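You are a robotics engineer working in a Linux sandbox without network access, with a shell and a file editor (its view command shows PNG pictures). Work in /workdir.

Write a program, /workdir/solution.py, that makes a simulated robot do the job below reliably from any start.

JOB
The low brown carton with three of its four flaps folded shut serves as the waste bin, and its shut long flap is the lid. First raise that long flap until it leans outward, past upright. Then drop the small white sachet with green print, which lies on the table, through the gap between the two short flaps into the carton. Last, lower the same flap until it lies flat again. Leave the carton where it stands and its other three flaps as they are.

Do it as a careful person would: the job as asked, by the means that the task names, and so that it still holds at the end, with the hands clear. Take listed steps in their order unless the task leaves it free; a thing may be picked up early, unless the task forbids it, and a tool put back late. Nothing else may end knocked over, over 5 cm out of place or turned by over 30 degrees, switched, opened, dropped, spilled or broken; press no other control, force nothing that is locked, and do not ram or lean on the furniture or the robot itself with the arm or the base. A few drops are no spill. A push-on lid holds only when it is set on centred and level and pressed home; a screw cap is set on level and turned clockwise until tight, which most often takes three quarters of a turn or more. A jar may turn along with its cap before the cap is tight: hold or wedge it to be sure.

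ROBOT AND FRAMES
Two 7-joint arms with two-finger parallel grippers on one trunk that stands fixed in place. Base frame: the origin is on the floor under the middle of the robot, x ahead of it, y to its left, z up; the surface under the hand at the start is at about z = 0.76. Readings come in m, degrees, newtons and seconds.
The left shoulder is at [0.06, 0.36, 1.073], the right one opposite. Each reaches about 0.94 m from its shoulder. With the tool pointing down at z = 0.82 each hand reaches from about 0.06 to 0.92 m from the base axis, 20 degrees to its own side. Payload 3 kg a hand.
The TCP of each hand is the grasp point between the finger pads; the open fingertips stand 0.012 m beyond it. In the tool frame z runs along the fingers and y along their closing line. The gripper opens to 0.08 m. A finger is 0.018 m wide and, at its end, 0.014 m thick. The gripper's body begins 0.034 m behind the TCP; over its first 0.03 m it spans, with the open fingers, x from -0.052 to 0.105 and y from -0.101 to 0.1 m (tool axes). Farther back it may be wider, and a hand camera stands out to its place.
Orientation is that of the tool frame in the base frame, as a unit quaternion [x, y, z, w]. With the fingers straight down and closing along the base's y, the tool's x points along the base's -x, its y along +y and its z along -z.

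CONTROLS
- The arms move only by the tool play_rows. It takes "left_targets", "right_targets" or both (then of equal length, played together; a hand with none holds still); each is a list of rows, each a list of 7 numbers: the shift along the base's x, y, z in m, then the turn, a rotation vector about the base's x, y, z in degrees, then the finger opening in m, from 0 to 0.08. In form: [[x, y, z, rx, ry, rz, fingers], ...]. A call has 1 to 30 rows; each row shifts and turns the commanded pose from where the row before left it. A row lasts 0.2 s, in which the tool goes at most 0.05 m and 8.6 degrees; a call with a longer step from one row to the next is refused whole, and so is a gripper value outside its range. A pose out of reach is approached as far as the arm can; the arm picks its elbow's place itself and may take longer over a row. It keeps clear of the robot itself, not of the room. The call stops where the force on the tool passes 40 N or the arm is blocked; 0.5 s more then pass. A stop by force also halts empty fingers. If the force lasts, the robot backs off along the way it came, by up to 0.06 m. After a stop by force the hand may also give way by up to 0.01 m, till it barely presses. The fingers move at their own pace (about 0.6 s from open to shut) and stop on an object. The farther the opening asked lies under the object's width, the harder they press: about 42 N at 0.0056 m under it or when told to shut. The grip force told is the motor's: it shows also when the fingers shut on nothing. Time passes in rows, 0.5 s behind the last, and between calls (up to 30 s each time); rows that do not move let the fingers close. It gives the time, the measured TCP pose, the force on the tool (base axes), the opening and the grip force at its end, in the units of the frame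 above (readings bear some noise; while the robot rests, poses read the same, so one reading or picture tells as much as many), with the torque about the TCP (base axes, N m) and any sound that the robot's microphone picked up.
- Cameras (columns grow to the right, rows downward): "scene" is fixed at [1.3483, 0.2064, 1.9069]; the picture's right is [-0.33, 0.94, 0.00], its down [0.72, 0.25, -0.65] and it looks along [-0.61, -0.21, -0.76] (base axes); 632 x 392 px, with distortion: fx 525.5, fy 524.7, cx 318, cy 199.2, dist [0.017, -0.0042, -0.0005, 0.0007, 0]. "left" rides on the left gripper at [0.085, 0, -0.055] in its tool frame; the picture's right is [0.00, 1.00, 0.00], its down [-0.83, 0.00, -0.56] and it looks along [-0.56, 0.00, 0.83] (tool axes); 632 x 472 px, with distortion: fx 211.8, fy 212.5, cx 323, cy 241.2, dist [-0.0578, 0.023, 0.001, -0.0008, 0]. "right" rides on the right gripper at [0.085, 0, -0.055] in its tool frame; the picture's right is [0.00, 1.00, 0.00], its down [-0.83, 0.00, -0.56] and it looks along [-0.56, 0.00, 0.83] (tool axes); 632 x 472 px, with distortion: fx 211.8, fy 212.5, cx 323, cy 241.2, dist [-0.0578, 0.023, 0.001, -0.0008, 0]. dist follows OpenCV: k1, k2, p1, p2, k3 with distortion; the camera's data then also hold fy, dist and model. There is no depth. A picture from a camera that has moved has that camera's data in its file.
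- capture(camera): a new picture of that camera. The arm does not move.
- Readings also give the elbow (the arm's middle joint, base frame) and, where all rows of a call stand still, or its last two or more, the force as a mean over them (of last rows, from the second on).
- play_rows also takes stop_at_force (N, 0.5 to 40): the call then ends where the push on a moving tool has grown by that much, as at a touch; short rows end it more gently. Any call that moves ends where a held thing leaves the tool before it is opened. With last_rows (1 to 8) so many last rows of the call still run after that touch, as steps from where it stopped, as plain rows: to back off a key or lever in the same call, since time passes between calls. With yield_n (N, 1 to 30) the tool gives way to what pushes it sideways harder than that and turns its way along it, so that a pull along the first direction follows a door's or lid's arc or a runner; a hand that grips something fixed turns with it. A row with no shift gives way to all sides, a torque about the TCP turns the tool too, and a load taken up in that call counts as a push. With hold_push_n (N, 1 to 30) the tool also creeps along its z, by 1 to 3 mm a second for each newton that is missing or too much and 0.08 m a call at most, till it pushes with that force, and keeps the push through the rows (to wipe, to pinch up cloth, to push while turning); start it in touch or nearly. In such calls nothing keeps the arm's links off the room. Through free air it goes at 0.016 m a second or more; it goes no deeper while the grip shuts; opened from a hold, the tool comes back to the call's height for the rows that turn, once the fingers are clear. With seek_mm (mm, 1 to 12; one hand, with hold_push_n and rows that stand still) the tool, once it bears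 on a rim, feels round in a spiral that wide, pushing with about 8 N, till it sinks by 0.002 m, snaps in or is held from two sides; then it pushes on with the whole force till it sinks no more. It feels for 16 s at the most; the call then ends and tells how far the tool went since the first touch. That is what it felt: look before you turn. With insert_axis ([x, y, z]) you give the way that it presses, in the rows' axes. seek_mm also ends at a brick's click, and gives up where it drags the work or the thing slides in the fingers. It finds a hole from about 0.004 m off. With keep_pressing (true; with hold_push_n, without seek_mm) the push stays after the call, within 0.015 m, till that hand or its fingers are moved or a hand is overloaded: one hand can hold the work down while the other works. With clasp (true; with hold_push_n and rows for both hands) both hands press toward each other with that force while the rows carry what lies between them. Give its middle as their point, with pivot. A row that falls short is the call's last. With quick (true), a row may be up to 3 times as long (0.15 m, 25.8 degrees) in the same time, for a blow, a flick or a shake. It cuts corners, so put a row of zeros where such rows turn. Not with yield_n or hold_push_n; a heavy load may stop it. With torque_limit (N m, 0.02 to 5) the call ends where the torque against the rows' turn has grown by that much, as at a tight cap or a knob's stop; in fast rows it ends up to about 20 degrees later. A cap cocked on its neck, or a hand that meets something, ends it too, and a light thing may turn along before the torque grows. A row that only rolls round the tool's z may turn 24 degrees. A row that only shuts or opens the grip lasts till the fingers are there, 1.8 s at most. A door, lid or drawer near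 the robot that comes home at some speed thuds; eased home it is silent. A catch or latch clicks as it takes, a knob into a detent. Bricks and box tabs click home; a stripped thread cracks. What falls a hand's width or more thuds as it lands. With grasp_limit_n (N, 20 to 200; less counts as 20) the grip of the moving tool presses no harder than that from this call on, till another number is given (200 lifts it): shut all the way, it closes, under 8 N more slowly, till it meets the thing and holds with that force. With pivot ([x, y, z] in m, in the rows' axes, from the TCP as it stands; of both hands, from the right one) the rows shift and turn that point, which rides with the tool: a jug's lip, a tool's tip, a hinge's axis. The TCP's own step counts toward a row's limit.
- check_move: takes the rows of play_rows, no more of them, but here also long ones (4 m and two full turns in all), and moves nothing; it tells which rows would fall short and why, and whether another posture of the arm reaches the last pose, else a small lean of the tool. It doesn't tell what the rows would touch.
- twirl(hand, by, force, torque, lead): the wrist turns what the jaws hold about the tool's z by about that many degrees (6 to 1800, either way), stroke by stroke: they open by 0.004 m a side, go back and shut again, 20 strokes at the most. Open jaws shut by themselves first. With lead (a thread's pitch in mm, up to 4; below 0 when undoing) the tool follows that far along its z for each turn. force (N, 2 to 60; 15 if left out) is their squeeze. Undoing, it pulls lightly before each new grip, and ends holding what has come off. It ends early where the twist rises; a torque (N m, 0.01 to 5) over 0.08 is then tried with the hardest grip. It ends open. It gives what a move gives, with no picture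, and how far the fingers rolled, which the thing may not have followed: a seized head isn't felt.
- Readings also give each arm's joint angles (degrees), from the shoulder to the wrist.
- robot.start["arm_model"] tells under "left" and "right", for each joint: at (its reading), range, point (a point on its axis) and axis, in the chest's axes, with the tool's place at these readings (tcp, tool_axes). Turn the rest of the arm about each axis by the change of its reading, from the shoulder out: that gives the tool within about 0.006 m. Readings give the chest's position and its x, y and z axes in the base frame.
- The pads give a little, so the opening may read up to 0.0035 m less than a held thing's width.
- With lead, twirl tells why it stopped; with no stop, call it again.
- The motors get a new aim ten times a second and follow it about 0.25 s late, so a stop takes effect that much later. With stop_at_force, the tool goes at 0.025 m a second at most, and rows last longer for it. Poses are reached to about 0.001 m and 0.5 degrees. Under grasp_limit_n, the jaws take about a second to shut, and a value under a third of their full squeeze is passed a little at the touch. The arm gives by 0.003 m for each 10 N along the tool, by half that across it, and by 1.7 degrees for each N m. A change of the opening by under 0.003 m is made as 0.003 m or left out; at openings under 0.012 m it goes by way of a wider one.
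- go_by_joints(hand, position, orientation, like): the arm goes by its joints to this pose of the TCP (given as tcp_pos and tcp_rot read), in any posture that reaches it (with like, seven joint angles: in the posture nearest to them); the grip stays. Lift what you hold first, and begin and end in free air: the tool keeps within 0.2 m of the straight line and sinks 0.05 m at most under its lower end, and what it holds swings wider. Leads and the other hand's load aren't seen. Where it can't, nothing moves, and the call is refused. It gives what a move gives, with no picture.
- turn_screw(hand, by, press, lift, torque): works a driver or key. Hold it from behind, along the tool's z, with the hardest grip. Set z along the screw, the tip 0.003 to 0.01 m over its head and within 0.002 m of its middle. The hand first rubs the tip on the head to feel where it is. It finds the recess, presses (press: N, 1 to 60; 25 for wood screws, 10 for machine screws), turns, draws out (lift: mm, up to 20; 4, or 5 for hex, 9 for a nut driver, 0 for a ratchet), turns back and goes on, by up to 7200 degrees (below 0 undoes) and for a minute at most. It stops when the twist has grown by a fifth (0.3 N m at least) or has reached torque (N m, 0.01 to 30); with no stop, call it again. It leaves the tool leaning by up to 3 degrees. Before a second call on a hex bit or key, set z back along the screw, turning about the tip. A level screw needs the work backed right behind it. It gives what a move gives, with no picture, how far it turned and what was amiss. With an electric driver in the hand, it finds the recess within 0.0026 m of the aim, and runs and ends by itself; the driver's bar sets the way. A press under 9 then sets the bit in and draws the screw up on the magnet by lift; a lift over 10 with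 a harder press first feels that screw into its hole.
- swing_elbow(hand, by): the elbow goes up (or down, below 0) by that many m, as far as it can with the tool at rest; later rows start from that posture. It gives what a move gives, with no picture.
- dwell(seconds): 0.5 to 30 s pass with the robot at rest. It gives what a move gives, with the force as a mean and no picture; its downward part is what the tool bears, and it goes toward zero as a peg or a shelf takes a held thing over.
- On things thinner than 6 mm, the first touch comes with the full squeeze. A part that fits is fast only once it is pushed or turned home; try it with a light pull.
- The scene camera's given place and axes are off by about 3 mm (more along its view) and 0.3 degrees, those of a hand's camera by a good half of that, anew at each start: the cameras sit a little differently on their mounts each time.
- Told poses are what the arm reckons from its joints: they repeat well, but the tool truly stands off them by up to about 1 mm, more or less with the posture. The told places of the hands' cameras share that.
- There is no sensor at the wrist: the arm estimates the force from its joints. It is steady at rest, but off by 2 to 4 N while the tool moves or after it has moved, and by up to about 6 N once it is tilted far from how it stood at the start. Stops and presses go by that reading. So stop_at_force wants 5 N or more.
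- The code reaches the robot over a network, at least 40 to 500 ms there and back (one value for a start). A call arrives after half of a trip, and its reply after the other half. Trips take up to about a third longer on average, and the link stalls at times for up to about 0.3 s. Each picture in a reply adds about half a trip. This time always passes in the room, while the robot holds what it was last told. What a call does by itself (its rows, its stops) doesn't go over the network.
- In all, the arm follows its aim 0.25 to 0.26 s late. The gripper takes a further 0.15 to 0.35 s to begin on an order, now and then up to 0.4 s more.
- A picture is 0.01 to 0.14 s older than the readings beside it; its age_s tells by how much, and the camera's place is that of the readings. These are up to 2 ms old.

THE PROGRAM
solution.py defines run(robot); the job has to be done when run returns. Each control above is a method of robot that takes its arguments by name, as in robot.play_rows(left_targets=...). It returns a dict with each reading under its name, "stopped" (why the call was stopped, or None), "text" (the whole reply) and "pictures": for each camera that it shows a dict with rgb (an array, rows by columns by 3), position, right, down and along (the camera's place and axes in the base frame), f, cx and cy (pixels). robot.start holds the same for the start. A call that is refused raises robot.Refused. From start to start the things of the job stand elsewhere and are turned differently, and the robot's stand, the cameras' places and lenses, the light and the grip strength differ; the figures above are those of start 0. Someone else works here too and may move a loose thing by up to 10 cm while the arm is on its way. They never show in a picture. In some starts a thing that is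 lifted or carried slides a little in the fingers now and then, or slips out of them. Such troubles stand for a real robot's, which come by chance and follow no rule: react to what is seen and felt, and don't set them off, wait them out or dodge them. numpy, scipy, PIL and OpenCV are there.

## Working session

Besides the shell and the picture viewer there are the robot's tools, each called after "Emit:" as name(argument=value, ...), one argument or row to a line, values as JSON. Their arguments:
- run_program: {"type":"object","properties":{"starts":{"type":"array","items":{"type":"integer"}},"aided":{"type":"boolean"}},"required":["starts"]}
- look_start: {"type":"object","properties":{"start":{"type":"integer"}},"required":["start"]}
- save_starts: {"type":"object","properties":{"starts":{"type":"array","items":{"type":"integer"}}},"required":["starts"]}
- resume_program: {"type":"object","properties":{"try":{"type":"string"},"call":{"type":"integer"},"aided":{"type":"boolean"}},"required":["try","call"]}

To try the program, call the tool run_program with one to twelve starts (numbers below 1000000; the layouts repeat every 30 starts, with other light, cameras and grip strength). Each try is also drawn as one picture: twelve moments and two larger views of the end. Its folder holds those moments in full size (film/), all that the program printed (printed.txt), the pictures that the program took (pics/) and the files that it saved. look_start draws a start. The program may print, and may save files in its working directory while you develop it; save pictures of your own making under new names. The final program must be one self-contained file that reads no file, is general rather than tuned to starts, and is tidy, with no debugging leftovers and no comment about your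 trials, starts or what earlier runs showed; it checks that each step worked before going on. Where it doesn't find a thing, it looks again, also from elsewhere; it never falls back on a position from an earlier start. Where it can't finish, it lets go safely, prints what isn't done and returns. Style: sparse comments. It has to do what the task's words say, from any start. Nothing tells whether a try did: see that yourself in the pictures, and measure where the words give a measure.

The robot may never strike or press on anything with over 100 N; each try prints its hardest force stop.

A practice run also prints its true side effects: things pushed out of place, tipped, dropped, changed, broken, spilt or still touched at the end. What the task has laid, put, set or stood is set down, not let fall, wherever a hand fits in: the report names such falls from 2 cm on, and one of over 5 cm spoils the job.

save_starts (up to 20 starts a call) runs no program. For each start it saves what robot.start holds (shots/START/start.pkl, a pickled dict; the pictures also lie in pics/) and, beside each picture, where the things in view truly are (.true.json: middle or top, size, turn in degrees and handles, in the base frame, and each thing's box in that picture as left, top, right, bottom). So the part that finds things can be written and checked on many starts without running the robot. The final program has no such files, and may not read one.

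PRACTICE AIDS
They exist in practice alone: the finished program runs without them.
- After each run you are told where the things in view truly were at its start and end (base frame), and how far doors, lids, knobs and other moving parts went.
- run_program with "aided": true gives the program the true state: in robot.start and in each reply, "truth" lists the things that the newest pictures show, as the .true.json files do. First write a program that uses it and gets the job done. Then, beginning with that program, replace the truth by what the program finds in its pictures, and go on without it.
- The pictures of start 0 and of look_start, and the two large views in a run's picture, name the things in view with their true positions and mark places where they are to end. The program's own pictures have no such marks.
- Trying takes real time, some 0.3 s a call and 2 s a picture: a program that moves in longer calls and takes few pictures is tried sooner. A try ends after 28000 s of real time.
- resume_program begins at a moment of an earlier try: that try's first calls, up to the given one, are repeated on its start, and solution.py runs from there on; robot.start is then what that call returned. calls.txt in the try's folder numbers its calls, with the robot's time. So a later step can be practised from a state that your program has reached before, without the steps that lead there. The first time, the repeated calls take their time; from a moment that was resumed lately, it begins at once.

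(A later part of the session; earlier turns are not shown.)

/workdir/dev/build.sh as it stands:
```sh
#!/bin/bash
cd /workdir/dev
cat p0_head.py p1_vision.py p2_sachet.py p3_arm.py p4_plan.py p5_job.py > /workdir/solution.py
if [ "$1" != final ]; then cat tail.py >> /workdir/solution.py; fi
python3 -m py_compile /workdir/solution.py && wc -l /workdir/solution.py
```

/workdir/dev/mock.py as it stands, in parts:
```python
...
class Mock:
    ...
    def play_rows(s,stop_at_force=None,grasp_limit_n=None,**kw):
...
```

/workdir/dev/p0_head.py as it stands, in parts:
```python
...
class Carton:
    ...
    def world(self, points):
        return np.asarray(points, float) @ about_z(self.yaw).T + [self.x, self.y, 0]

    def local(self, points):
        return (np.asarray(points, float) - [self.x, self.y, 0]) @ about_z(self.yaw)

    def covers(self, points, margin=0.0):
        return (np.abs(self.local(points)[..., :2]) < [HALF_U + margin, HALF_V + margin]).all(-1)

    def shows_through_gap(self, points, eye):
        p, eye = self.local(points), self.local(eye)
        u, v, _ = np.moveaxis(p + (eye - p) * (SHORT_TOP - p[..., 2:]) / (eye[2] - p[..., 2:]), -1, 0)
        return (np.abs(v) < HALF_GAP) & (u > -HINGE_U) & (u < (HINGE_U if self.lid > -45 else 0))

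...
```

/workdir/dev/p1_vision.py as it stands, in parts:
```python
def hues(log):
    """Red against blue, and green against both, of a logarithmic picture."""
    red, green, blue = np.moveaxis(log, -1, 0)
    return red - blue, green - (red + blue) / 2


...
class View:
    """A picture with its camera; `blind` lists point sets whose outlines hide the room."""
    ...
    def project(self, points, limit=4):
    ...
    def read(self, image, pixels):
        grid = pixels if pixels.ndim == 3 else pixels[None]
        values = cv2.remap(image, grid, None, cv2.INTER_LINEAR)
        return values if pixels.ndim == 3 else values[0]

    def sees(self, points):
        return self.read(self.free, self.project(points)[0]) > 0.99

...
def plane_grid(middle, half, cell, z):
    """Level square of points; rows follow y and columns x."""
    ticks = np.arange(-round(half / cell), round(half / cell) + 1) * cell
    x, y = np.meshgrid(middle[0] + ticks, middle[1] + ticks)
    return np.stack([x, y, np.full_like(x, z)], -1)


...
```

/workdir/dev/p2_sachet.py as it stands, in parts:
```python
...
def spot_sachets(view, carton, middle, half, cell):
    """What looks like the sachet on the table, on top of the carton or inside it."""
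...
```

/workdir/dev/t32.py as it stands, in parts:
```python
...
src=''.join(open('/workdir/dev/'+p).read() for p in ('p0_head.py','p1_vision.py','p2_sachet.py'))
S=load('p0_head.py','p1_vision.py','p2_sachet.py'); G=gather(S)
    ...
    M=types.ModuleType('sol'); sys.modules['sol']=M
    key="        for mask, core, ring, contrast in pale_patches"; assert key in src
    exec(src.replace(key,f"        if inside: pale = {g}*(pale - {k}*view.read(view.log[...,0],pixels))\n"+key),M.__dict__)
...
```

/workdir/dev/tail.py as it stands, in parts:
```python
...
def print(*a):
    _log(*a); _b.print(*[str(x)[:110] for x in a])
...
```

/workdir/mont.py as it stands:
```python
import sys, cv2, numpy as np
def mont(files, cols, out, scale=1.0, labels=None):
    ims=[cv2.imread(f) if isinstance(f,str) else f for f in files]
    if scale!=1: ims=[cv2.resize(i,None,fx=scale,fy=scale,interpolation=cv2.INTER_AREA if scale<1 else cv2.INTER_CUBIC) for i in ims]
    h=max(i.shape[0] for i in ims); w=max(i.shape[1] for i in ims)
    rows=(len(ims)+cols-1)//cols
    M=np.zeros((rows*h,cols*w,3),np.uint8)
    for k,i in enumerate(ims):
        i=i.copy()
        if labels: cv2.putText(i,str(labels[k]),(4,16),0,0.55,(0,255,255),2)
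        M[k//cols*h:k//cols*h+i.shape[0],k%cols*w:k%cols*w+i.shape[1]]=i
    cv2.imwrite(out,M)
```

```bash
cd /workdir/dev; cat > t33.py <<'E'
from t32 import *
ims=[];lab=[]
for name,w,c,t,ins in G:
    if name in ('1:88:72','6:92:44','6:99:42','6:92:42','9000:050'):
        grid=S.plane_grid(c.world([0,0,0]),0.18,0.0015,0.765); shown=c.covers(grid)&c.shows_through_gap(grid,w.eye)&w.sees(grid)
        px=w.project(grid)[0]
        rgb=w.read(np.ascontiguousarray(w.picture['rgb'][...,::-1]),px)
        im=np.clip(rgb*2.0,0,255).astype(np.uint8); im[~shown]//=3
        ims.append(im); lab.append(name)
        pale=1.8*(w.read(w.log[...,2],px)-0.7*w.read(w.log[...,0],px)); 
        ims.append(cv2.cvtColor((np.clip((pale-np.median(pale[shown])+0.5)/1.5,0,1)*255*shown).astype(np.uint8),cv2.COLOR_GRAY2BGR)); lab.append('')
        print(name,t if t is None else c.local(t),c.local(w.eye),c.lid)
mont(ims[::2]+ims[1::2],5,'/workdir/v/b.png',1.0,lab[::2]+lab[1::2])
E
python3 t33.py
```

```text
121 views; negative 69
1:88:72 [0.0015 0.0159 0.78  ] [ 0.0007 -0.001   1.0518] 30.0
6:92:42 [-0.0069  0.0209  0.781 ] [0.0008 0.0008 1.0519] 30.0
6:92:44 [-0.0069  0.0209  0.781 ] [ 0.1346 -0.1821  1.1531] 30.0
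6:99:42 [-0.0515  0.0603  0.772 ] [ 0.1336 -0.1844  1.1524] 30.0
9000:050 None [-0.0003 -0.0021  1.0502] 35.0
```

View /workdir/v/b.png

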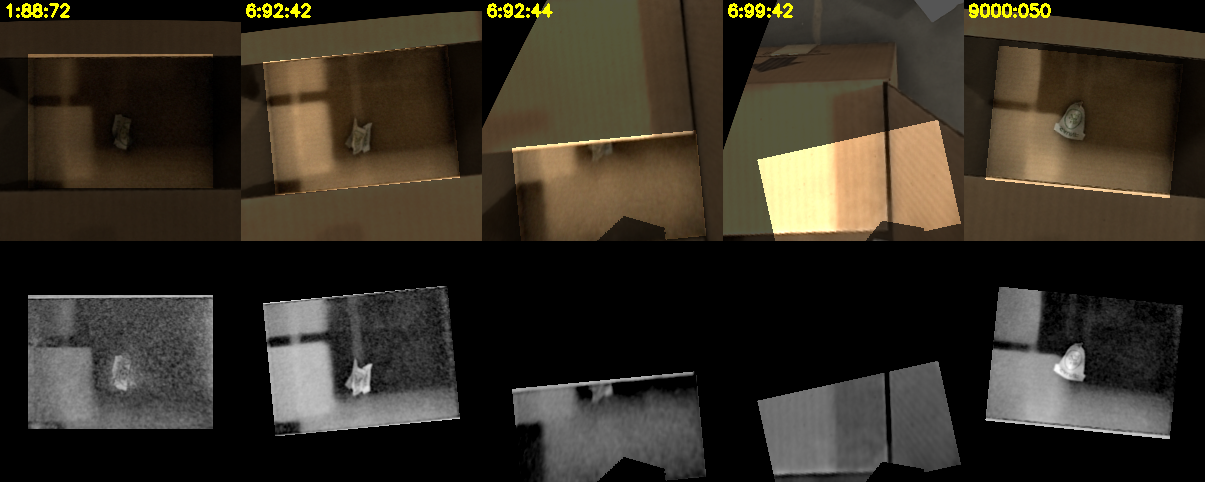

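```bash
cd /workdir/dev; cat > t34.py <<'E'
from t32 import *
from multiprocessing import Pool
cv2.setNumThreads(1)
rng=np.random.default_rng(0)
G=[g for g in G if g[0] not in('6:92:44','6:99:42')]
def aug(w,gain,noise):
    p=dict(w.picture); p['rgb']=np.clip(p['rgb']*gain+rng.normal(0,noise,p['rgb'].shape),0,255).astype(np.uint8)
    cast=(float(np.median(S.hues(w.log)[0]-w.warmth)),float(np.median(S.hues(w.log)[1]-w.tint)))
    v=S.View(p,cast); v.free=w.free; return v
def test(arg):
    a,b,gain,noise=arg
    M=types.ModuleType('sol'); sys.modules['sol']=M
    key="        for mask, core, ring, contrast in pale_patches"
    exec(src.replace(key,f"        if inside: pale = {a}*pale - {b}*warmth\n"+key),M.__dict__)
    miss=[];fp=[];sc=[]
    for name,w,c,t,ins in G:
        f=[s for s in M.spot_sachets(aug(w,gain,noise),c,c.world([0,0,0]),0.2,0.002) if s.inside]
        good=[s.score for s in f if ins and (t is None or np.linalg.norm(s.at[:2]-t[:2])<0.04)]; bad=[s.score for s in f if not ins]
        if ins: sc.append(max(good,default=0))
        if ins and sc[-1]<0.6: miss.append(name)
        if bad: fp.append(round(float(max(bad)),2))
    return f"{arg} {np.round(np.percentile(sc,[0,5,25,50]),2)} miss {miss} false {len(fp)} max {max(fp,default=0)}"
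args=[(a,b,g,n) for a,b in ((1,0),(0.7,1.2),(0.5,1.5),(0.6,1.8),(0.4,2)) for g,n in ((1,0),(0.7,2),(1.4,2))]
with Pool(4) as P:
    for r in P.map(test,args): print(r)
E
nproc; time python3 t34.py
```

```text
2
121 views; negative 69
(1, 0, 1, 0) [0.   0.29 0.89 0.98] miss ['9000:050', '9000:052', '9000:054'] false 0 max 0
(1, 0, 0.7, 2) [0.   0.24 0.79 0.87] miss ['1:88:72', '9000:050', '9000:052', '9000:054'] false 1 max 0.3
(1, 0, 1.4, 2) [0.   0.34 1.01 1.08] miss ['9000:050', '9000:052', '9000:054'] false 0 max 0
(0.7, 1.2, 1, 0) [0.58 0.79 1.1  1.17] miss ['1:88:72'] false 0 max 0
(0.7, 1.2, 0.7, 2) [0.   0.77 0.92 1.  ] miss ['1:88:72'] false 0 max 0
(0.7, 1.2, 1.4, 2) [0.76 0.87 1.2  1.31] miss [] false 0 max 0
(0.5, 1.5, 1, 0) [0.55 0.8  1.04 1.12] miss ['1:88:72'] false 0 max 0
(0.5, 1.5, 0.7, 2) [0.   0.78 0.89 0.96] miss ['1:88:72'] false 0 max 0
(0.5, 1.5, 1.4, 2) [0.53 0.89 1.19 1.28] miss ['1:88:72'] false 0 max 0
(0.6, 1.8, 1, 0) [0.44 0.92 1.2  1.28] miss ['1:88:72'] false 0 max 0
(0.6, 1.8, 0.7, 2) [0.   0.82 1.   1.08] miss ['1:88:72'] false 0 max 0
(0.6, 1.8, 1.4, 2) [0.6  0.95 1.36 1.44] miss ['1:88:72'] false 1 max -0.54
(0.4, 2, 1, 0) [0.37 0.88 1.11 1.21] miss ['1:88:72'] false 0 max 0
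(0.4, 2, 0.7, 2) [0.   0.79 0.94 1.02] miss ['1:88:72'] false 1 max 0.21
(0.4, 2, 1.4, 2) [0.8  0.98 1.28 1.38] miss [] false 4 max 0.03
real	1m19.536s
user	2m28.090s
sys	0m6.715s
```

```bash
cd /workdir/dev; python3 - <<'E'
s=open('p2_sachet.py').read()
key="        for mask, core, ring, contrast in pale_patches"
assert s.count(key)==1
s=s.replace(key,"        if inside:\n            pale = 0.8 * pale - 1.4 * warmth  # lit card can be as bright as a sachet in shadow\n"+key)
open('p2_sachet.py','w').write(s)
E
./build.sh final; diff final_v1.py ../solution.py; sed -i 's/^args=.*/args=[(1,0,g,n) for g,n in ((1,0),(0.7,2),(1.4,2),(1,4))]/' t34.py; python3 t34.py; cp ../solution.py final_v2.py; md5sum ../solution.py
```

```text
1067 /workdir/solution.py
371a372,373
>         if inside:
>             pale = 0.8 * pale - 1.4 * warmth  # lit card can be as bright as a sachet in shadow
121 views; negative 69
(1, 0, 1, 0) [0.57 0.89 1.22 1.27] miss ['1:88:72'] false 0 max 0
(1, 0, 0.7, 2) [0.   0.78 1.   1.11] miss ['1:88:72'] false 0 max 0
(1, 0, 1.4, 2) [0.71 0.88 1.35 1.43] miss [] false 0 max 0
(1, 0, 1, 4) [0.27 0.86 1.15 1.23] miss ['1:88:72'] false 0 max 0
9bd062a15fbec6fa93c20009d5e1966e  ../solution.py
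```

Emit:
run_program(
  starts=[9030,9002,9004,9007,9008,9009,9010,9011,9012,9014],
)

```text
start 9030: the program ran to its end; ended at 103 s after 50 calls; force stops 0; side effects: none; picture: runs/022_start9030/film.png
truly, at the start (base frame, m): small stock carton back flap middle [0.669, -0.065, 0.912], turned to -90.0 degrees (shut -90.0, open 60.0); fennel sachet middle [0.801, 0.142, 0.763]; small stock carton middle [0.6, -0.072, 0.833], turned -84.0 degrees; small stock carton left flap middle [0.588, 0.046, 0.907], turned to -90.0 degrees (shut -90.0, open 60.0); small stock carton front flap middle [0.405, -0.092, 0.946], turned to 60.0 degrees (shut -90.0, open 60.0); small stock carton right flap middle [0.612, -0.19, 0.907], turned to -90.0 degrees (shut -90.0, open 60.0); thin parcel tape roll middle [0.55, 0.25, 0.778], turned -90.0 degrees
truly, at the end (base frame, m): small stock carton back flap middle [0.669, -0.065, 0.912], turned to -90.0 degrees (shut -90.0, open 60.0); small stock carton middle [0.6, -0.072, 0.833], turned -84.0 degrees; small stock carton front flap middle [0.405, -0.092, 0.946], turned to 60.0 degrees (shut -90.0, open 60.0); small stock carton right flap middle [0.612, -0.19, 0.907], turned to -90.0 degrees (shut -90.0, open 60.0)
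truly, parts that move: small stock carton back flap turns from -90 (shut) to 60 (open) degrees: -90 at the start, -90 to 37.4 on the way, -90 at the end; small stock carton left flap turns from -90 (shut) to 60 (open) degrees: -90 at the start, -90 to -90 on the way, -90 at the end; small stock carton front flap turns from -90 (shut) to 60 (open) degrees: 60 at the start, 60 to 60 on the way, 60 at the end; small stock carton right flap turns from -90 (shut) to 60 (open) degrees: -90 at the start, -90 to -90 on the way, -90 at the end

start 9002: the program ran to its end; ended at 189 s after 86 calls; force stops 0; side effects: none; picture: runs/022_start9002/film.png
truly, at the start (base frame, m): small stock carton back flap middle [0.657, -0.177, 0.912], turned to -90.0 degrees (shut -90.0, open 60.0); fennel sachet middle [0.751, 0.092, 0.763]; small stock carton middle [0.588, -0.171, 0.833], turned -95.0 degrees; small stock carton right flap middle [0.577, -0.289, 0.907], turned to -90.0 degrees (shut -90.0, open 60.0); small stock carton front flap middle [0.393, -0.153, 0.946], turned to 60.0 degrees (shut -90.0, open 60.0); small stock carton left flap middle [0.599, -0.053, 0.907], turned to -90.0 degrees (shut -90.0, open 60.0)
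truly, at the end (base frame, m): small stock carton back flap middle [0.657, -0.177, 0.912], turned to -90.0 degrees (shut -90.0, open 60.0); small stock carton middle [0.588, -0.171, 0.833], turned -95.0 degrees; small stock carton right flap middle [0.577, -0.289, 0.907], turned to -90.0 degrees (shut -90.0, open 60.0); small stock carton front flap middle [0.393, -0.153, 0.946], turned to 60.0 degrees (shut -90.0, open 60.0)
truly, parts that move: small stock carton back flap turns from -90 (shut) to 60 (open) degrees: -90 at the start, -90 to 37.6 on the way, -90 at the end; small stock carton right flap turns from -90 (shut) to 60 (open) degrees: -90 at the start, -90 to -90 on the way, -90 at the end; small stock carton front flap turns from -90 (shut) to 60 (open) degrees: 60 at the start, 60 to 60 on the way, 60 at the end; small stock carton left flap turns from -90 (shut) to 60 (open) degrees: -90 at the start, -90 to -90 on the way, -90 at the end

start 9004: the program ran to its end; ended at 156 s after 76 calls; force stops 0; side effects: none; picture: runs/022_start9004/film.png
truly, at the start (base frame, m): small stock carton back flap middle [0.695, -0.164, 0.912], turned to -90.0 degrees (shut -90.0, open 60.0); fennel sachet middle [0.801, 0.092, 0.763]; small stock carton middle [0.626, -0.16, 0.833], turned -93.0 degrees; small stock carton right flap middle [0.619, -0.278, 0.907], turned to -90.0 degrees (shut -90.0, open 60.0); small stock carton front flap middle [0.43, -0.148, 0.946], turned to 60.0 degrees (shut -90.0, open 60.0); small stock carton left flap middle [0.633, -0.042, 0.907], turned to -90.0 degrees (shut -90.0, open 60.0); thin parcel tape roll middle [0.55, 0.2, 0.778], turned -90.0 degrees; small kraft card middle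 [0.754, 0.428, 0.852], turned -90.0 degrees
truly, at the end (base frame, m): small stock carton back flap middle [0.695, -0.164, 0.912], turned to -90.0 degrees (shut -90.0, open 60.0); fennel sachet middle [0.509, 0.385, 0.773]; small stock carton middle [0.626, -0.16, 0.833], turned -93.0 degrees; small stock carton front flap middle [0.43, -0.148, 0.946], turned to 60.0 degrees (shut -90.0, open 60.0); small stock carton right flap middle [0.619, -0.278, 0.907], turned to -90.0 degrees (shut -90.0, open 60.0)
truly, parts that move: small stock carton back flap turns from -90 (shut) to 60 (open) degrees: -90 at the start, -90 to 36.2 on the way, -90 at the end; small stock carton right flap turns from -90 (shut) to 60 (open) degrees: -90 at the start, -90 to -90 on the way, -90 at the end; small stock carton front flap turns from -90 (shut) to 60 (open) degrees: 60 at the start, 60 to 60 on the way, 60 at the end; small stock carton left flap turns from -90 (shut) to 60 (open) degrees: -90 at the start, -90 to -90 on the way, -90 at the end; front flap of the carton for finished corners turns from -90 (shut) to 171 (open) degrees: 171 at the start, 171 to 171 on the way, 171 at the end; left flap of the carton for bare foam turns from -90 (shut) to 174 (open) degrees: 174 at the start, 174 to 174 on the way, 174 at the end
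The sachet was let go in the gap, but could not be seen inside the carton.

start 9007: the program ran to its end; ended at 110 s after 50 calls; force stops 0; side effects: none; picture: runs/022_start9007/film.png
truly, at the start (base frame, m): small stock carton back flap middle [0.617, -0.145, 0.912], turned to -90.0 degrees (shut -90.0, open 60.0); fennel sachet middle [0.701, 0.142, 0.763]; small stock carton middle [0.548, -0.146, 0.833], turned -89.0 degrees; small stock carton front flap middle [0.352, -0.148, 0.946], turned to 60.0 degrees (shut -90.0, open 60.0); small stock carton right flap middle [0.549, -0.264, 0.907], turned to -90.0 degrees (shut -90.0, open 60.0); small stock carton left flap middle [0.547, -0.028, 0.907], turned to -90.0 degrees (shut -90.0, open 60.0)
truly, at the end (base frame, m): small stock carton back flap middle [0.617, -0.145, 0.912], turned to -90.0 degrees (shut -90.0, open 60.0); small stock carton middle [0.548, -0.146, 0.833], turned -89.0 degrees; small stock carton right flap middle [0.549, -0.265, 0.907], turned to -90.0 degrees (shut -90.0, open 60.0); small stock carton front flap middle [0.352, -0.148, 0.946], turned to 60.0 degrees (shut -90.0, open 60.0); small kraft card middle [0.654, 0.479, 0.852], turned -90.0 degrees
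truly, parts that move: small stock carton back flap turns from -90 (shut) to 60 (open) degrees: -90 at the start, -90 to 37.1 on the way, -90 at the end; small stock carton front flap turns from -90 (shut) to 60 (open) degrees: 60 at the start, 60 to 60 on the way, 60 at the end; small stock carton right flap turns from -90 (shut) to 60 (open) degrees: -90 at the start, -90 to -90 on the way, -90 at the end; small stock carton left flap turns from -90 (shut) to 60 (open) degrees: -90 at the start, -90 to -90 on the way, -90 at the end

start 9008: the program ran to its end; ended at 109 s after 52 calls; force stops 0; side effects: none; picture: runs/022_start9008/film.png
truly, at the start (base frame, m): small stock carton back flap middle [0.541, -0.073, 0.912], turned to -90.0 degrees (shut -90.0, open 60.0); fennel sachet middle [0.751, 0.142, 0.763]; small stock carton middle [0.472, -0.072, 0.833], turned -91.0 degrees; small stock carton left flap middle [0.474, 0.046, 0.907], turned to -90.0 degrees (shut -90.0, open 60.0); small stock carton right flap middle [0.47, -0.19, 0.907], turned to -90.0 degrees (shut -90.0, open 60.0); small stock carton front flap middle [0.276, -0.069, 0.946], turned to 60.0 degrees (shut -90.0, open 60.0); thin parcel tape roll middle [0.5, 0.25, 0.778], turned -90.0 degrees
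truly, at the end (base frame, m): small stock carton back flap middle [0.541, -0.073, 0.912], turned to -90.0 degrees (shut -90.0, open 60.0); small stock carton middle [0.472, -0.072, 0.833], turned -91.0 degrees; small stock carton right flap middle [0.47, -0.19, 0.907], turned to -90.0 degrees (shut -90.0, open 60.0)
truly, parts that move: small stock carton back flap turns from -90 (shut) to 60 (open) degrees: -90 at the start, -90 to 36.5 on the way, -90 at the end; small stock carton left flap turns from -90 (shut) to 60 (open) degrees: -90 at the start, -90 to -90 on the way, -90 at the end; small stock carton right flap turns from -90 (shut) to 60 (open) degrees: -90 at the start, -90 to -90 on the way, -90 at the end; small stock carton front flap turns from -90 (shut) to 60 (open) degrees: 60 at the start, 60 to 60 on the way, 60 at the end

start 9009: the program ran to its end; ended at 95 s after 51 calls; force stops 0; side effects: none; picture: runs/022_start9009/film.png
truly, at the start (base frame, m): small stock carton back flap middle [0.656, -0.18, 0.912], turned to -90.0 degrees (shut -90.0, open 60.0); fennel sachet middle [0.801, 0.092, 0.763]; small stock carton middle [0.587, -0.177, 0.833], turned -92.0 degrees; small stock carton left flap middle [0.592, -0.059, 0.907], turned to -90.0 degrees (shut -90.0, open 60.0); small stock carton front flap middle [0.391, -0.17, 0.946], turned to 60.0 degrees (shut -90.0, open 60.0); small stock carton right flap middle [0.582, -0.296, 0.907], turned to -90.0 degrees (shut -90.0, open 60.0); thin parcel tape roll middle [0.55, 0.2, 0.778], turned -90.0 degrees
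truly, at the end (base frame, m): small stock carton back flap middle [0.656, -0.18, 0.912], turned to -90.0 degrees (shut -90.0, open 60.0); small stock carton middle [0.587, -0.177, 0.833], turned -92.0 degrees; small stock carton front flap middle [0.391, -0.17, 0.946], turned to 60.0 degrees (shut -90.0, open 60.0); small stock carton right flap middle [0.582, -0.296, 0.907], turned to -90.0 degrees (shut -90.0, open 60.0)
truly, parts that move: small stock carton back flap turns from -90 (shut) to 60 (open) degrees: -90 at the start, -90 to 36.5 on the way, -90 at the end; small stock carton left flap turns from -90 (shut) to 60 (open) degrees: -90 at the start, -90 to -90 on the way, -90 at the end; small stock carton front flap turns from -90 (shut) to 60 (open) degrees: 60 at the start, 60 to 60 on the way, 60 at the end; small stock carton right flap turns from -90 (shut) to 60 (open) degrees: -90 at the start, -90 to -90 on the way, -90 at the end

start 9010: the program ran to its end; ended at 107 s after 52 calls; force stops 0; side effects: none; picture: runs/022_start9010/film.png
truly, at the start (base frame, m): small stock carton back flap middle [0.597, -0.091, 0.912], turned to -90.0 degrees (shut -90.0, open 60.0); fennel sachet middle [0.801, 0.142, 0.763]; small stock carton middle [0.528, -0.089, 0.833], turned -92.0 degrees; small stock carton right flap middle [0.524, -0.207, 0.907], turned to -90.0 degrees (shut -90.0, open 60.0); small stock carton left flap middle [0.532, 0.029, 0.907], turned to -90.0 degrees (shut -90.0, open 60.0); small stock carton front flap middle [0.332, -0.083, 0.946], turned to 60.0 degrees (shut -90.0, open 60.0); narrow foam corner middle [0.814, -0.456, 0.822], turned 146.0 degrees
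truly, at the end (base frame, m): small stock carton back flap middle [0.597, -0.091, 0.912], turned to -90.0 degrees (shut -90.0, open 60.0); small stock carton middle [0.528, -0.089, 0.833], turned -92.0 degrees; small stock carton right flap middle [0.524, -0.207, 0.907], turned to -90.0 degrees (shut -90.0, open 60.0); small stock carton front flap middle [0.332, -0.083, 0.946], turned to 60.0 degrees (shut -90.0, open 60.0)
truly, parts that move: small stock carton back flap turns from -90 (shut) to 60 (open) degrees: -90 at the start, -90 to 36.8 on the way, -90 at the end; small stock carton right flap turns from -90 (shut) to 60 (open) degrees: -90 at the start, -90 to -90 on the way, -90 at the end; small stock carton left flap turns from -90 (shut) to 60 (open) degrees: -90 at the start, -90 to -90 on the way, -90 at the end; small stock carton front flap turns from -90 (shut) to 60 (open) degrees: 60 at the start, 60 to 60 on the way, 60 at the end

start 9011: the program ran to its end; ended at 108 s after 52 calls; force stops 0; side effects: none; picture: runs/022_start9011/film.png
truly, at the start (base frame, m): small stock carton back flap middle [0.594, -0.143, 0.912], turned to -90.0 degrees (shut -90.0, open 60.0); fennel sachet middle [0.801, 0.142, 0.763]; small stock carton middle [0.525, -0.139, 0.833], turned -93.0 degrees; small stock carton right flap middle [0.519, -0.257, 0.907], turned to -90.0 degrees (shut -90.0, open 60.0); small stock carton left flap middle [0.531, -0.021, 0.907], turned to -90.0 degrees (shut -90.0, open 60.0); small stock carton front flap middle [0.329, -0.129, 0.946], turned to 60.0 degrees (shut -90.0, open 60.0); thin parcel tape roll middle [0.55, 0.25, 0.778], turned -90.0 degrees
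truly, at the end (base frame, m): small stock carton back flap middle [0.594, -0.143, 0.912], turned to -90.0 degrees (shut -90.0, open 60.0); small stock carton middle [0.525, -0.139, 0.833], turned -93.0 degrees; small stock carton right flap middle [0.519, -0.257, 0.907], turned to -90.0 degrees (shut -90.0, open 60.0); small stock carton front flap middle [0.329, -0.129, 0.946], turned to 60.0 degrees (shut -90.0, open 60.0)
truly, parts that move: small stock carton back flap turns from -90 (shut) to 60 (open) degrees: -90 at the start, -90 to 36.5 on the way, -90 at the end; small stock carton right flap turns from -90 (shut) to 60 (open) degrees: -90 at the start, -90 to -90 on the way, -90 at the end; small stock carton left flap turns from -90 (shut) to 60 (open) degrees: -90 at the start, -90 to -90 on the way, -90 at the end; small stock carton front flap turns from -90 (shut) to 60 (open) degrees: 60 at the start, 60 to 60 on the way, 60 at the end

start 9012: the program ran to its end; ended at 111 s after 51 calls; force stops 0; side effects: none; picture: runs/022_start9012/film.png
truly, at the start (base frame, m): small stock carton back flap middle [0.537, -0.119, 0.912], turned to -90.0 degrees (shut -90.0, open 60.0); fennel sachet middle [0.701, 0.142, 0.763]; small stock carton middle [0.468, -0.115, 0.833], turned -93.0 degrees; small stock carton right flap middle [0.461, -0.233, 0.907], turned to -90.0 degrees (shut -90.0, open 60.0); small stock carton left flap middle [0.475, 0.003, 0.907], turned to -90.0 degrees (shut -90.0, open 60.0); small stock carton front flap middle [0.272, -0.104, 0.946], turned to 60.0 degrees (shut -90.0, open 60.0); small kraft card middle [0.654, 0.479, 0.852], turned -90.0 degrees; thin parcel tape roll middle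 [0.45, 0.25, 0.778], turned -90.0 degrees
truly, at the end (base frame, m): small stock carton back flap middle [0.537, -0.119, 0.912], turned to -90.0 degrees (shut -90.0, open 60.0); small stock carton middle [0.468, -0.115, 0.833], turned -93.0 degrees; small stock carton right flap middle [0.461, -0.233, 0.907], turned to -90.0 degrees (shut -90.0, open 60.0); small kraft card middle [0.654, 0.479, 0.852], turned -90.0 degrees; small stock carton front flap middle [0.272, -0.104, 0.946], turned to 60.0 degrees (shut -90.0, open 60.0)
truly, parts that move: small stock carton back flap turns from -90 (shut) to 60 (open) degrees: -90 at the start, -90 to 35.7 on the way, -90 at the end; small stock carton right flap turns from -90 (shut) to 60 (open) degrees: -90 at the start, -90 to -90 on the way, -90 at the end; small stock carton left flap turns from -90 (shut) to 60 (open) degrees: -90 at the start, -90 to -90 on the way, -90 at the end; small stock carton front flap turns from -90 (shut) to 60 (open) degrees: 60 at the start, 60 to 60 on the way, 60 at the end

start 9014: the program ran to its end; ended at 105 s after 50 calls; force stops 0; side effects: none; picture: runs/022_start9014/film.png
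truly, at the start (base frame, m): small stock carton back flap middle [0.715, -0.124, 0.912], turned to -90.0 degrees (shut -90.0, open 60.0); fennel sachet middle [0.801, 0.142, 0.763]; small stock carton middle [0.646, -0.125, 0.833], turned -90.0 degrees; small stock carton front flap middle [0.45, -0.127, 0.946], turned to 60.0 degrees (shut -90.0, open 60.0); small stock carton left flap middle [0.645, -0.007, 0.907], turned to -90.0 degrees (shut -90.0, open 60.0); small stock carton right flap middle [0.647, -0.243, 0.907], turned to -90.0 degrees (shut -90.0, open 60.0); thin parcel tape roll middle [0.55, 0.25, 0.778], turned -90.0 degrees
truly, at the end (base frame, m): small stock carton back flap middle [0.715, -0.124, 0.912], turned to -90.0 degrees (shut -90.0, open 60.0); small stock carton middle [0.646, -0.125, 0.833], turned -89.0 degrees; small stock carton front flap middle [0.45, -0.127, 0.946], turned to 60.0 degrees (shut -90.0, open 60.0); small stock carton right flap middle [0.647, -0.243, 0.907], turned to -90.0 degrees (shut -90.0, open 60.0)
truly, parts that move: small stock carton back flap turns from -90 (shut) to 60 (open) degrees: -90 at the start, -90 to 36.1 on the way, -90 at the end; small stock carton front flap turns from -90 (shut) to 60 (open) degrees: 60 at the start, 60 to 60 on the way, 60 at the end; small stock carton left flap turns from -90 (shut) to 60 (open) degrees: -90 at the start, -90 to -90 on the way, -90 at the end; small stock carton right flap turns from -90 (shut) to 60 (open) degrees: -90 at the start, -90 to -90 on the way, -90 at the end
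```

```bash
cd /workdir/runs; cut -c1-200 022_start9004/calls.txt; ls 022_start9004/pics/*.png | xargs -n1 basename | tr '\n' ' '; echo; ls 022_start9002/pics/*.png | xargs -n1 basename | tr '\n' ' '
```

```text
1 4.5 s play_rows
2 7.7 s play_rows
3 7.9 s capture
4 8.3 s capture
5 8.6 s capture
6 13.7 s play_rows
7 13.9 s capture
8 14.3 s capture
9 19.5 s play_rows
10 25.5 s play_rows
11 27.4 s play_rows
12 30.5 s play_rows
13 30.8 s capture
14 31.2 s capture
15 31.6 s capture
16 35.8 s play_rows
17 36.1 s capture
18 36.4 s capture
19 38.4 s play_rows
20 38.7 s capture
21 39.0 s capture
22 41.4 s play_rows
23 41.7 s capture
24 42.0 s capture
25 47.8 s play_rows
26 48.1 s capture
27 51.0 s play_rows
28 53.3 s play_rows
29 54.2 s play_rows
30 59.0 s play_rows
31 61.4 s play_rows
32 63.6 s play_rows
33 66.9 s play_rows
34 67.1 s capture
35 67.4 s capture
36 74.7 s play_rows
37 76.5 s play_rows
38 79.0 s play_rows
39 81.1 s play_rows
40 86.0 s play_rows
41 89.1 s play_rows
42 89.5 s capture
43 90.9 s play_rows
44 91.1 s capture
45 92.7 s play_rows
46 92.9 s capture
47 96.1 s play_rows
48 96.3 s capture
49 96.7 s capture
50 97.0 s capture
51 102.9 s play_rows
52 103.2 s capture
53 106.5 s play_rows
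54 106.8 s capture
55 110.6 s play_rows
56 110.8 s capture
57 115.3 s play_rows
58 119.5 s play_rows
59 119.8 s capture
60 122.3 s play_rows
61 122.5 s capture
62 125.1 s play_rows
63 125.3 s capture
64 129.2 s play_rows
65 129.5 s capture
66 133.2 s play_rows
67 133.4 s capture
68 133.8 s capture
69 139.7 s play_rows
70 145.6 s play_rows
71 150.7 s play_rows
72 152.6 s play_rows
73 154.9 s play_rows
74 155.2 s capture
75 155.6 s capture
76 155.9 s capture
000_left.png 000_right.png 000_scene.png 004_scene.png 005_right.png 006_left.png 009_right.png 010_scene.png 018_scene.png 019_right.png 020_left.png 023_left.png 024_scene.png 026_left.png 027_scene.png 029_left.png 030_scene.png 033_left.png 044_left.png 045_scene.png 055_right.png 057_right.png 059_right.png 062_scene.png 063_right.png 064_left.png 067_left.png 069_left.png 072_left.png 076_right.png 078_right.png 080_right.png 083_right.png 085_right.png 086_scene.png 094_scene.png 095_right.png 096_left.png 
000_left.png 000_right.png 000_scene.png 004_scene.png 005_right.png 006_left.png 009_right.png 010_scene.png 017_scene.png 018_right.png 019_left.png 022_left.png 023_scene.png 025_left.png 026_scene.png 029_left.png 041_left.png 042_scene.png 052_right.png 054_right.png 056_right.png 059_scene.png 060_right.png 061_left.png 064_left.png 066_left.png 067_scene.png 069_left.png 070_scene.png 072_left.png 083_left.png 084_scene.png 093_right.png 095_right.png 096_scene.png 105_scene.png 106_right.png 107_left.png 
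```

View /workdir/runs/022_start9004/film.png

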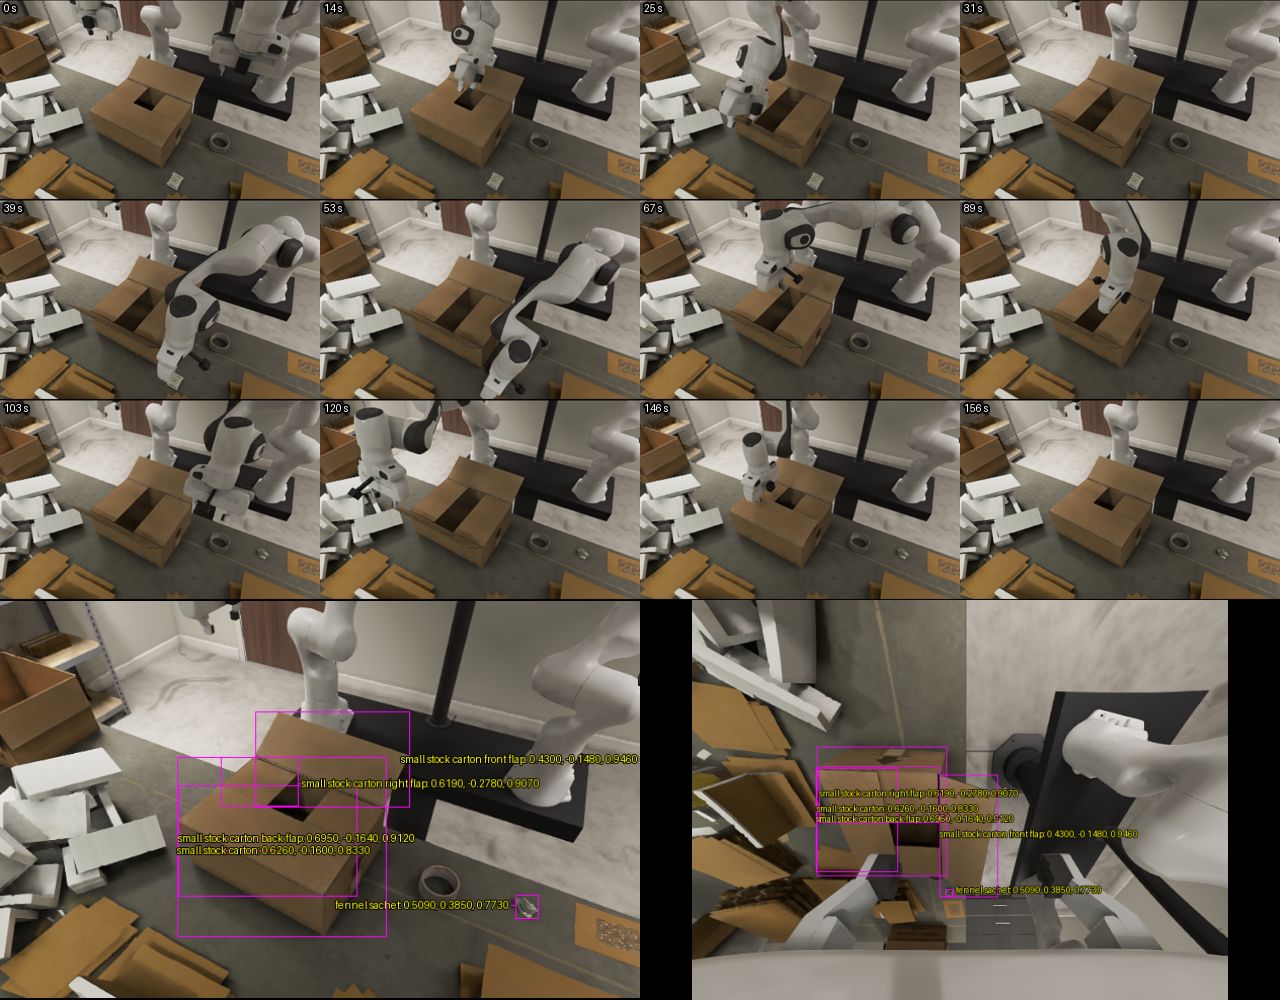

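```bash
cd /workdir/dev; cat > t35.py <<'E'
from ev import *
ims=[];lab=[]
for s,ns in ((9004,['033_left','044_left','064_left','067_left','062_scene','069_left']),(9002,['029_left','041_left','061_left','064_left','059_scene','083_left'])):
  for n in ns:
    im=cv2.imread(f'/workdir/runs/022_start{s}/pics/{n}.png')
    im=cv2.resize(im,(632,472)) if 'scene' in n else im
    ims.append(np.clip(im*1.3,0,255).astype(np.uint8)); lab.append(f'{s} {n}')
mont(ims,3,'/workdir/v/b.png',0.7,lab)
E
python3 t35.py
```

```text
(no output)
```

View /workdir/v/b.png

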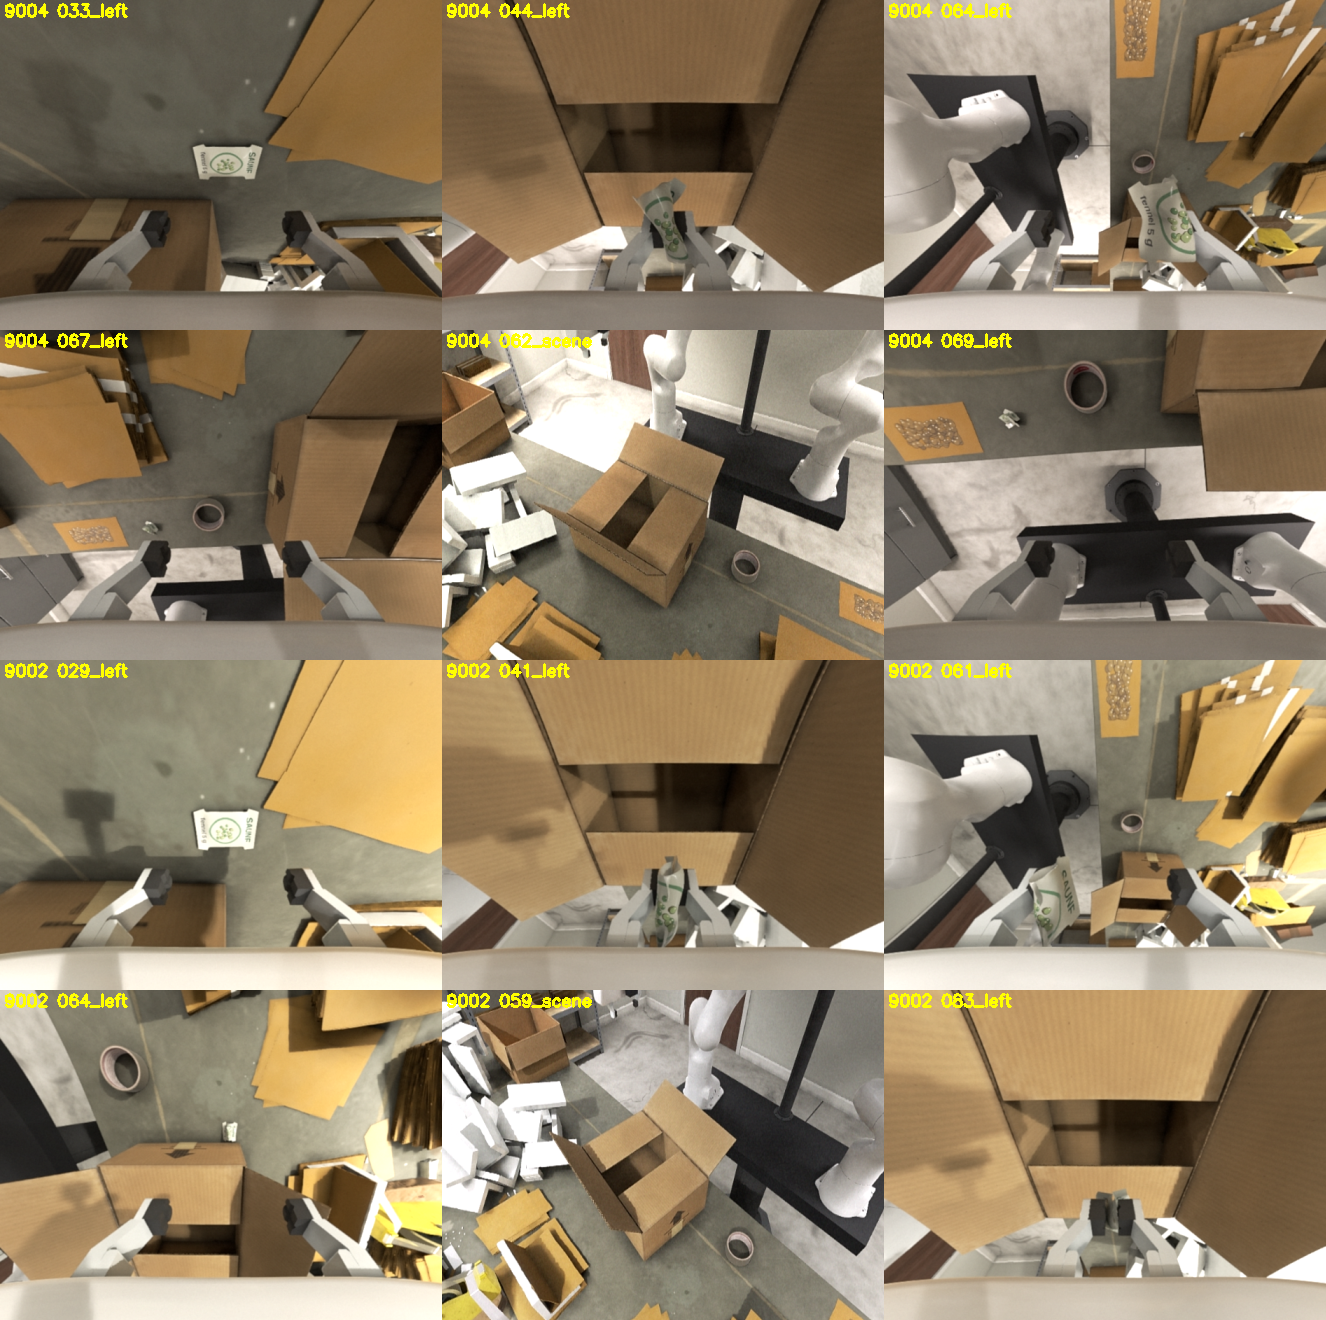

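```bash
cd /workdir; cat > solution.py <<'E'
def run(robot):
    for w in (0.06,0.05,0.04,0.03,0.02,0.012,0.0):
        r=robot.play_rows(left_targets=[[0,0,0,0,0,0,w]],grasp_limit_n=20)
        print(w,r['left_opening'],r['left_grip_force'],r['left_contact_force'],r['clock'])
        robot.capture(camera='left')
    r=robot.play_rows(left_targets=[[0,0,0.02,0,0,0,0]]*3)
    robot.capture(camera='left')
    print(r['left_opening'],r['left_tcp_pos'],r['left_tcp_rot'])
E
```

```text
(no output)
```

Emit:
resume_program(
  try="022_start9004",
  call=29,
)

```text
start 9004: the program ran to its end; ended at 87 s after 16 calls; force stops 0; side effects: sachet is still touched; picture: runs/023_start9004/film.png
truly, at the start (base frame, m): small stock carton back flap middle [0.695, -0.164, 0.912], turned to -90.0 degrees (shut -90.0, open 60.0); fennel sachet middle [0.801, 0.092, 0.763]; small stock carton middle [0.626, -0.16, 0.833], turned -93.0 degrees; small stock carton right flap middle [0.619, -0.278, 0.907], turned to -90.0 degrees (shut -90.0, open 60.0); small stock carton front flap middle [0.43, -0.148, 0.946], turned to 60.0 degrees (shut -90.0, open 60.0); small stock carton left flap middle [0.633, -0.042, 0.907], turned to -90.0 degrees (shut -90.0, open 60.0); thin parcel tape roll middle [0.55, 0.2, 0.778], turned -90.0 degrees; small kraft card middle [0.754, 0.428, 0.852], turned -90.0 degrees
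truly, at the end (base frame, m): small stock carton back flap middle [0.802, -0.171, 0.967], turned to 35.7 degrees (shut -90.0, open 60.0); fennel sachet middle [0.801, 0.104, 0.835]; small stock carton middle [0.626, -0.16, 0.833], turned -93.0 degrees; medium kraft card middle [0.965, 0.148, 0.763], turned -114.0 degrees; medium kraft card middle [0.94, 0.193, 0.761], turned -94.0 degrees; medium kraft card middle [0.975, 0.184, 0.762], turned -111.0 degrees; small stock carton left flap middle [0.633, -0.042, 0.907], turned to -90.0 degrees (shut -90.0, open 60.0); thin parcel tape roll middle [0.55, 0.2, 0.778], turned -90.0 degrees; small kraft card middle [0.754, 0.428, 0.852], turned -90.0 degrees; small kraft card middle [1.022, -0.182, 0.791], turned -88.0 degrees; medium kraft card middle [0.773, 0.444, 0.85], turned -81.0 degrees; medium card bundle middle [0.832, 0.453, 0.81], turned -98.0 degrees; medium card bundle middle [0.815, 0.455, 0.796], turned -96.0 degrees; small kraft card middle [1.064, -0.181, 0.838], turned -88.0 degrees; foam corner with cards middle [1.041, -0.181, 0.829], turned 92.0 degrees; medium card bundle middle [0.794, 0.465, 0.826], turned -83.0 degrees
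truly, parts that move: small stock carton back flap turns from -90 (shut) to 60 (open) degrees: -90 at the start, -90 to 35.7 on the way, 35.7 at the end; small stock carton right flap turns from -90 (shut) to 60 (open) degrees: -90 at the start, -90 to -90 on the way, -90 at the end; small stock carton front flap turns from -90 (shut) to 60 (open) degrees: 60 at the start, 60 to 60 on the way, 60 at the end; small stock carton left flap turns from -90 (shut) to 60 (open) degrees: -90 at the start, -90 to -90 on the way, -90 at the end
0.06 0.06 0.1 [0.7, -0.5, -1.1] 56.2
0.05 0.0504 0.2 [0.8, -0.5, -1.1] 62.3
0.04 0.04 0.0 [0.9, -0.4, -1.0] 68.4
0.03 0.0304 0.0 [0.8, -0.5, -1.0] 74.5
0.02 0.0204 0.1 [0.8, -0.6, -1.0] 80.5
0.012 0.0104 0.1 [0.8, -0.6, -1.0] 82.4
0.0 0.0024 20.8 [0.7, -0.6, -1.1] 84.7
0.0024 [0.8005, 0.0884, 0.8351] [0.727, 0.674, -0.096, 0.089]
```

```bash
cd /workdir/dev; cat > sheet.py <<'E'
from ev import *
import glob,os
ims=[];lab=[]
cam=sys.argv[2] if len(sys.argv)>2 else 'left'
for d in sorted(glob.glob(f'/workdir/runs/{sys.argv[1]}')):
  for f in sorted(glob.glob(d+f'/pics/*_{cam}.png')):
    im=cv2.imread(f)[190:430,160:480]
    ims.append(np.clip(im*1.3,0,255).astype(np.uint8)); lab.append(os.path.basename(d)[:3]+':'+os.path.basename(f)[:3])
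mont(ims,4,'/workdir/v/b.png',1.0,lab)
E
python3 sheet.py '023*'
```

```text
(no output)
```

View /workdir/v/b.png

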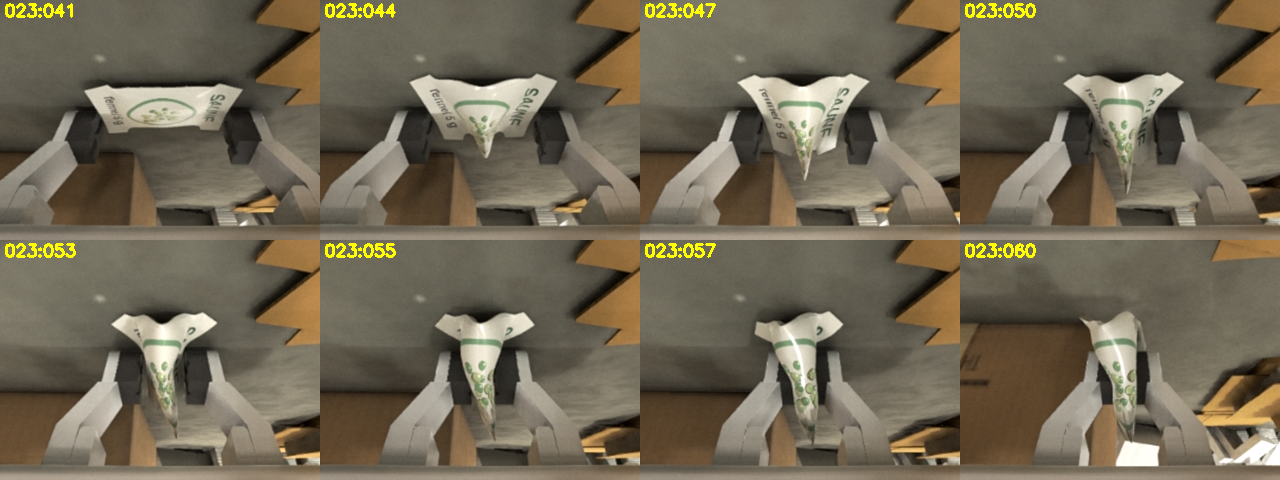

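```bash
cd /workdir; cat > solution.py <<'E'
def run(robot):
    O=0.08
    def pic(t):
        robot.capture(camera='left'); print(t)
    pic('start')
    r=robot.play_rows(left_targets=[[0,0,0.03,0,0,0,O],[0,0,-0.03,0,0,0,O]]*4); pic('plain shake')
    r=robot.play_rows(left_targets=[[0,0,0.08,0,0,0,O],[0,0,0,0,0,0,O],[0,0,-0.08,0,0,0,O],[0,0,0,0,0,0,O]]*3,quick=True); pic('quick shake '+str(r['stopped']))
    r=robot.play_rows(left_targets=[[0,0,0.03,0,0,0,O]]*2)
    r=robot.play_rows(left_targets=[[0,0,0,0,0,20,O],[0,0,0,0,0,-20,O],[0,0,0,0,0,-20,O],[0,0,0,0,0,20,O]]*3,quick=True); pic('twist '+str(r['stopped']))
    r=robot.play_rows(left_targets=[[0.04,0,0,0,0,0,O],[-0.04,0,0,0,0,0,O],[-0.04,0,0,0,0,0,O],[0.04,0,0,0,0,0,O]]*3,quick=True); pic('sideways '+str(r['stopped']))
    for k in range(2):
        robot.play_rows(left_targets=[[0,0,0,0,0,0,0.02]],grasp_limit_n=200)
        robot.play_rows(left_targets=[[0,0,0,0,0,0,O]])
    pic('jaws')
    print(r['left_tcp_pos'],r['left_tcp_rot'])
E
```

```text
(no output)
```

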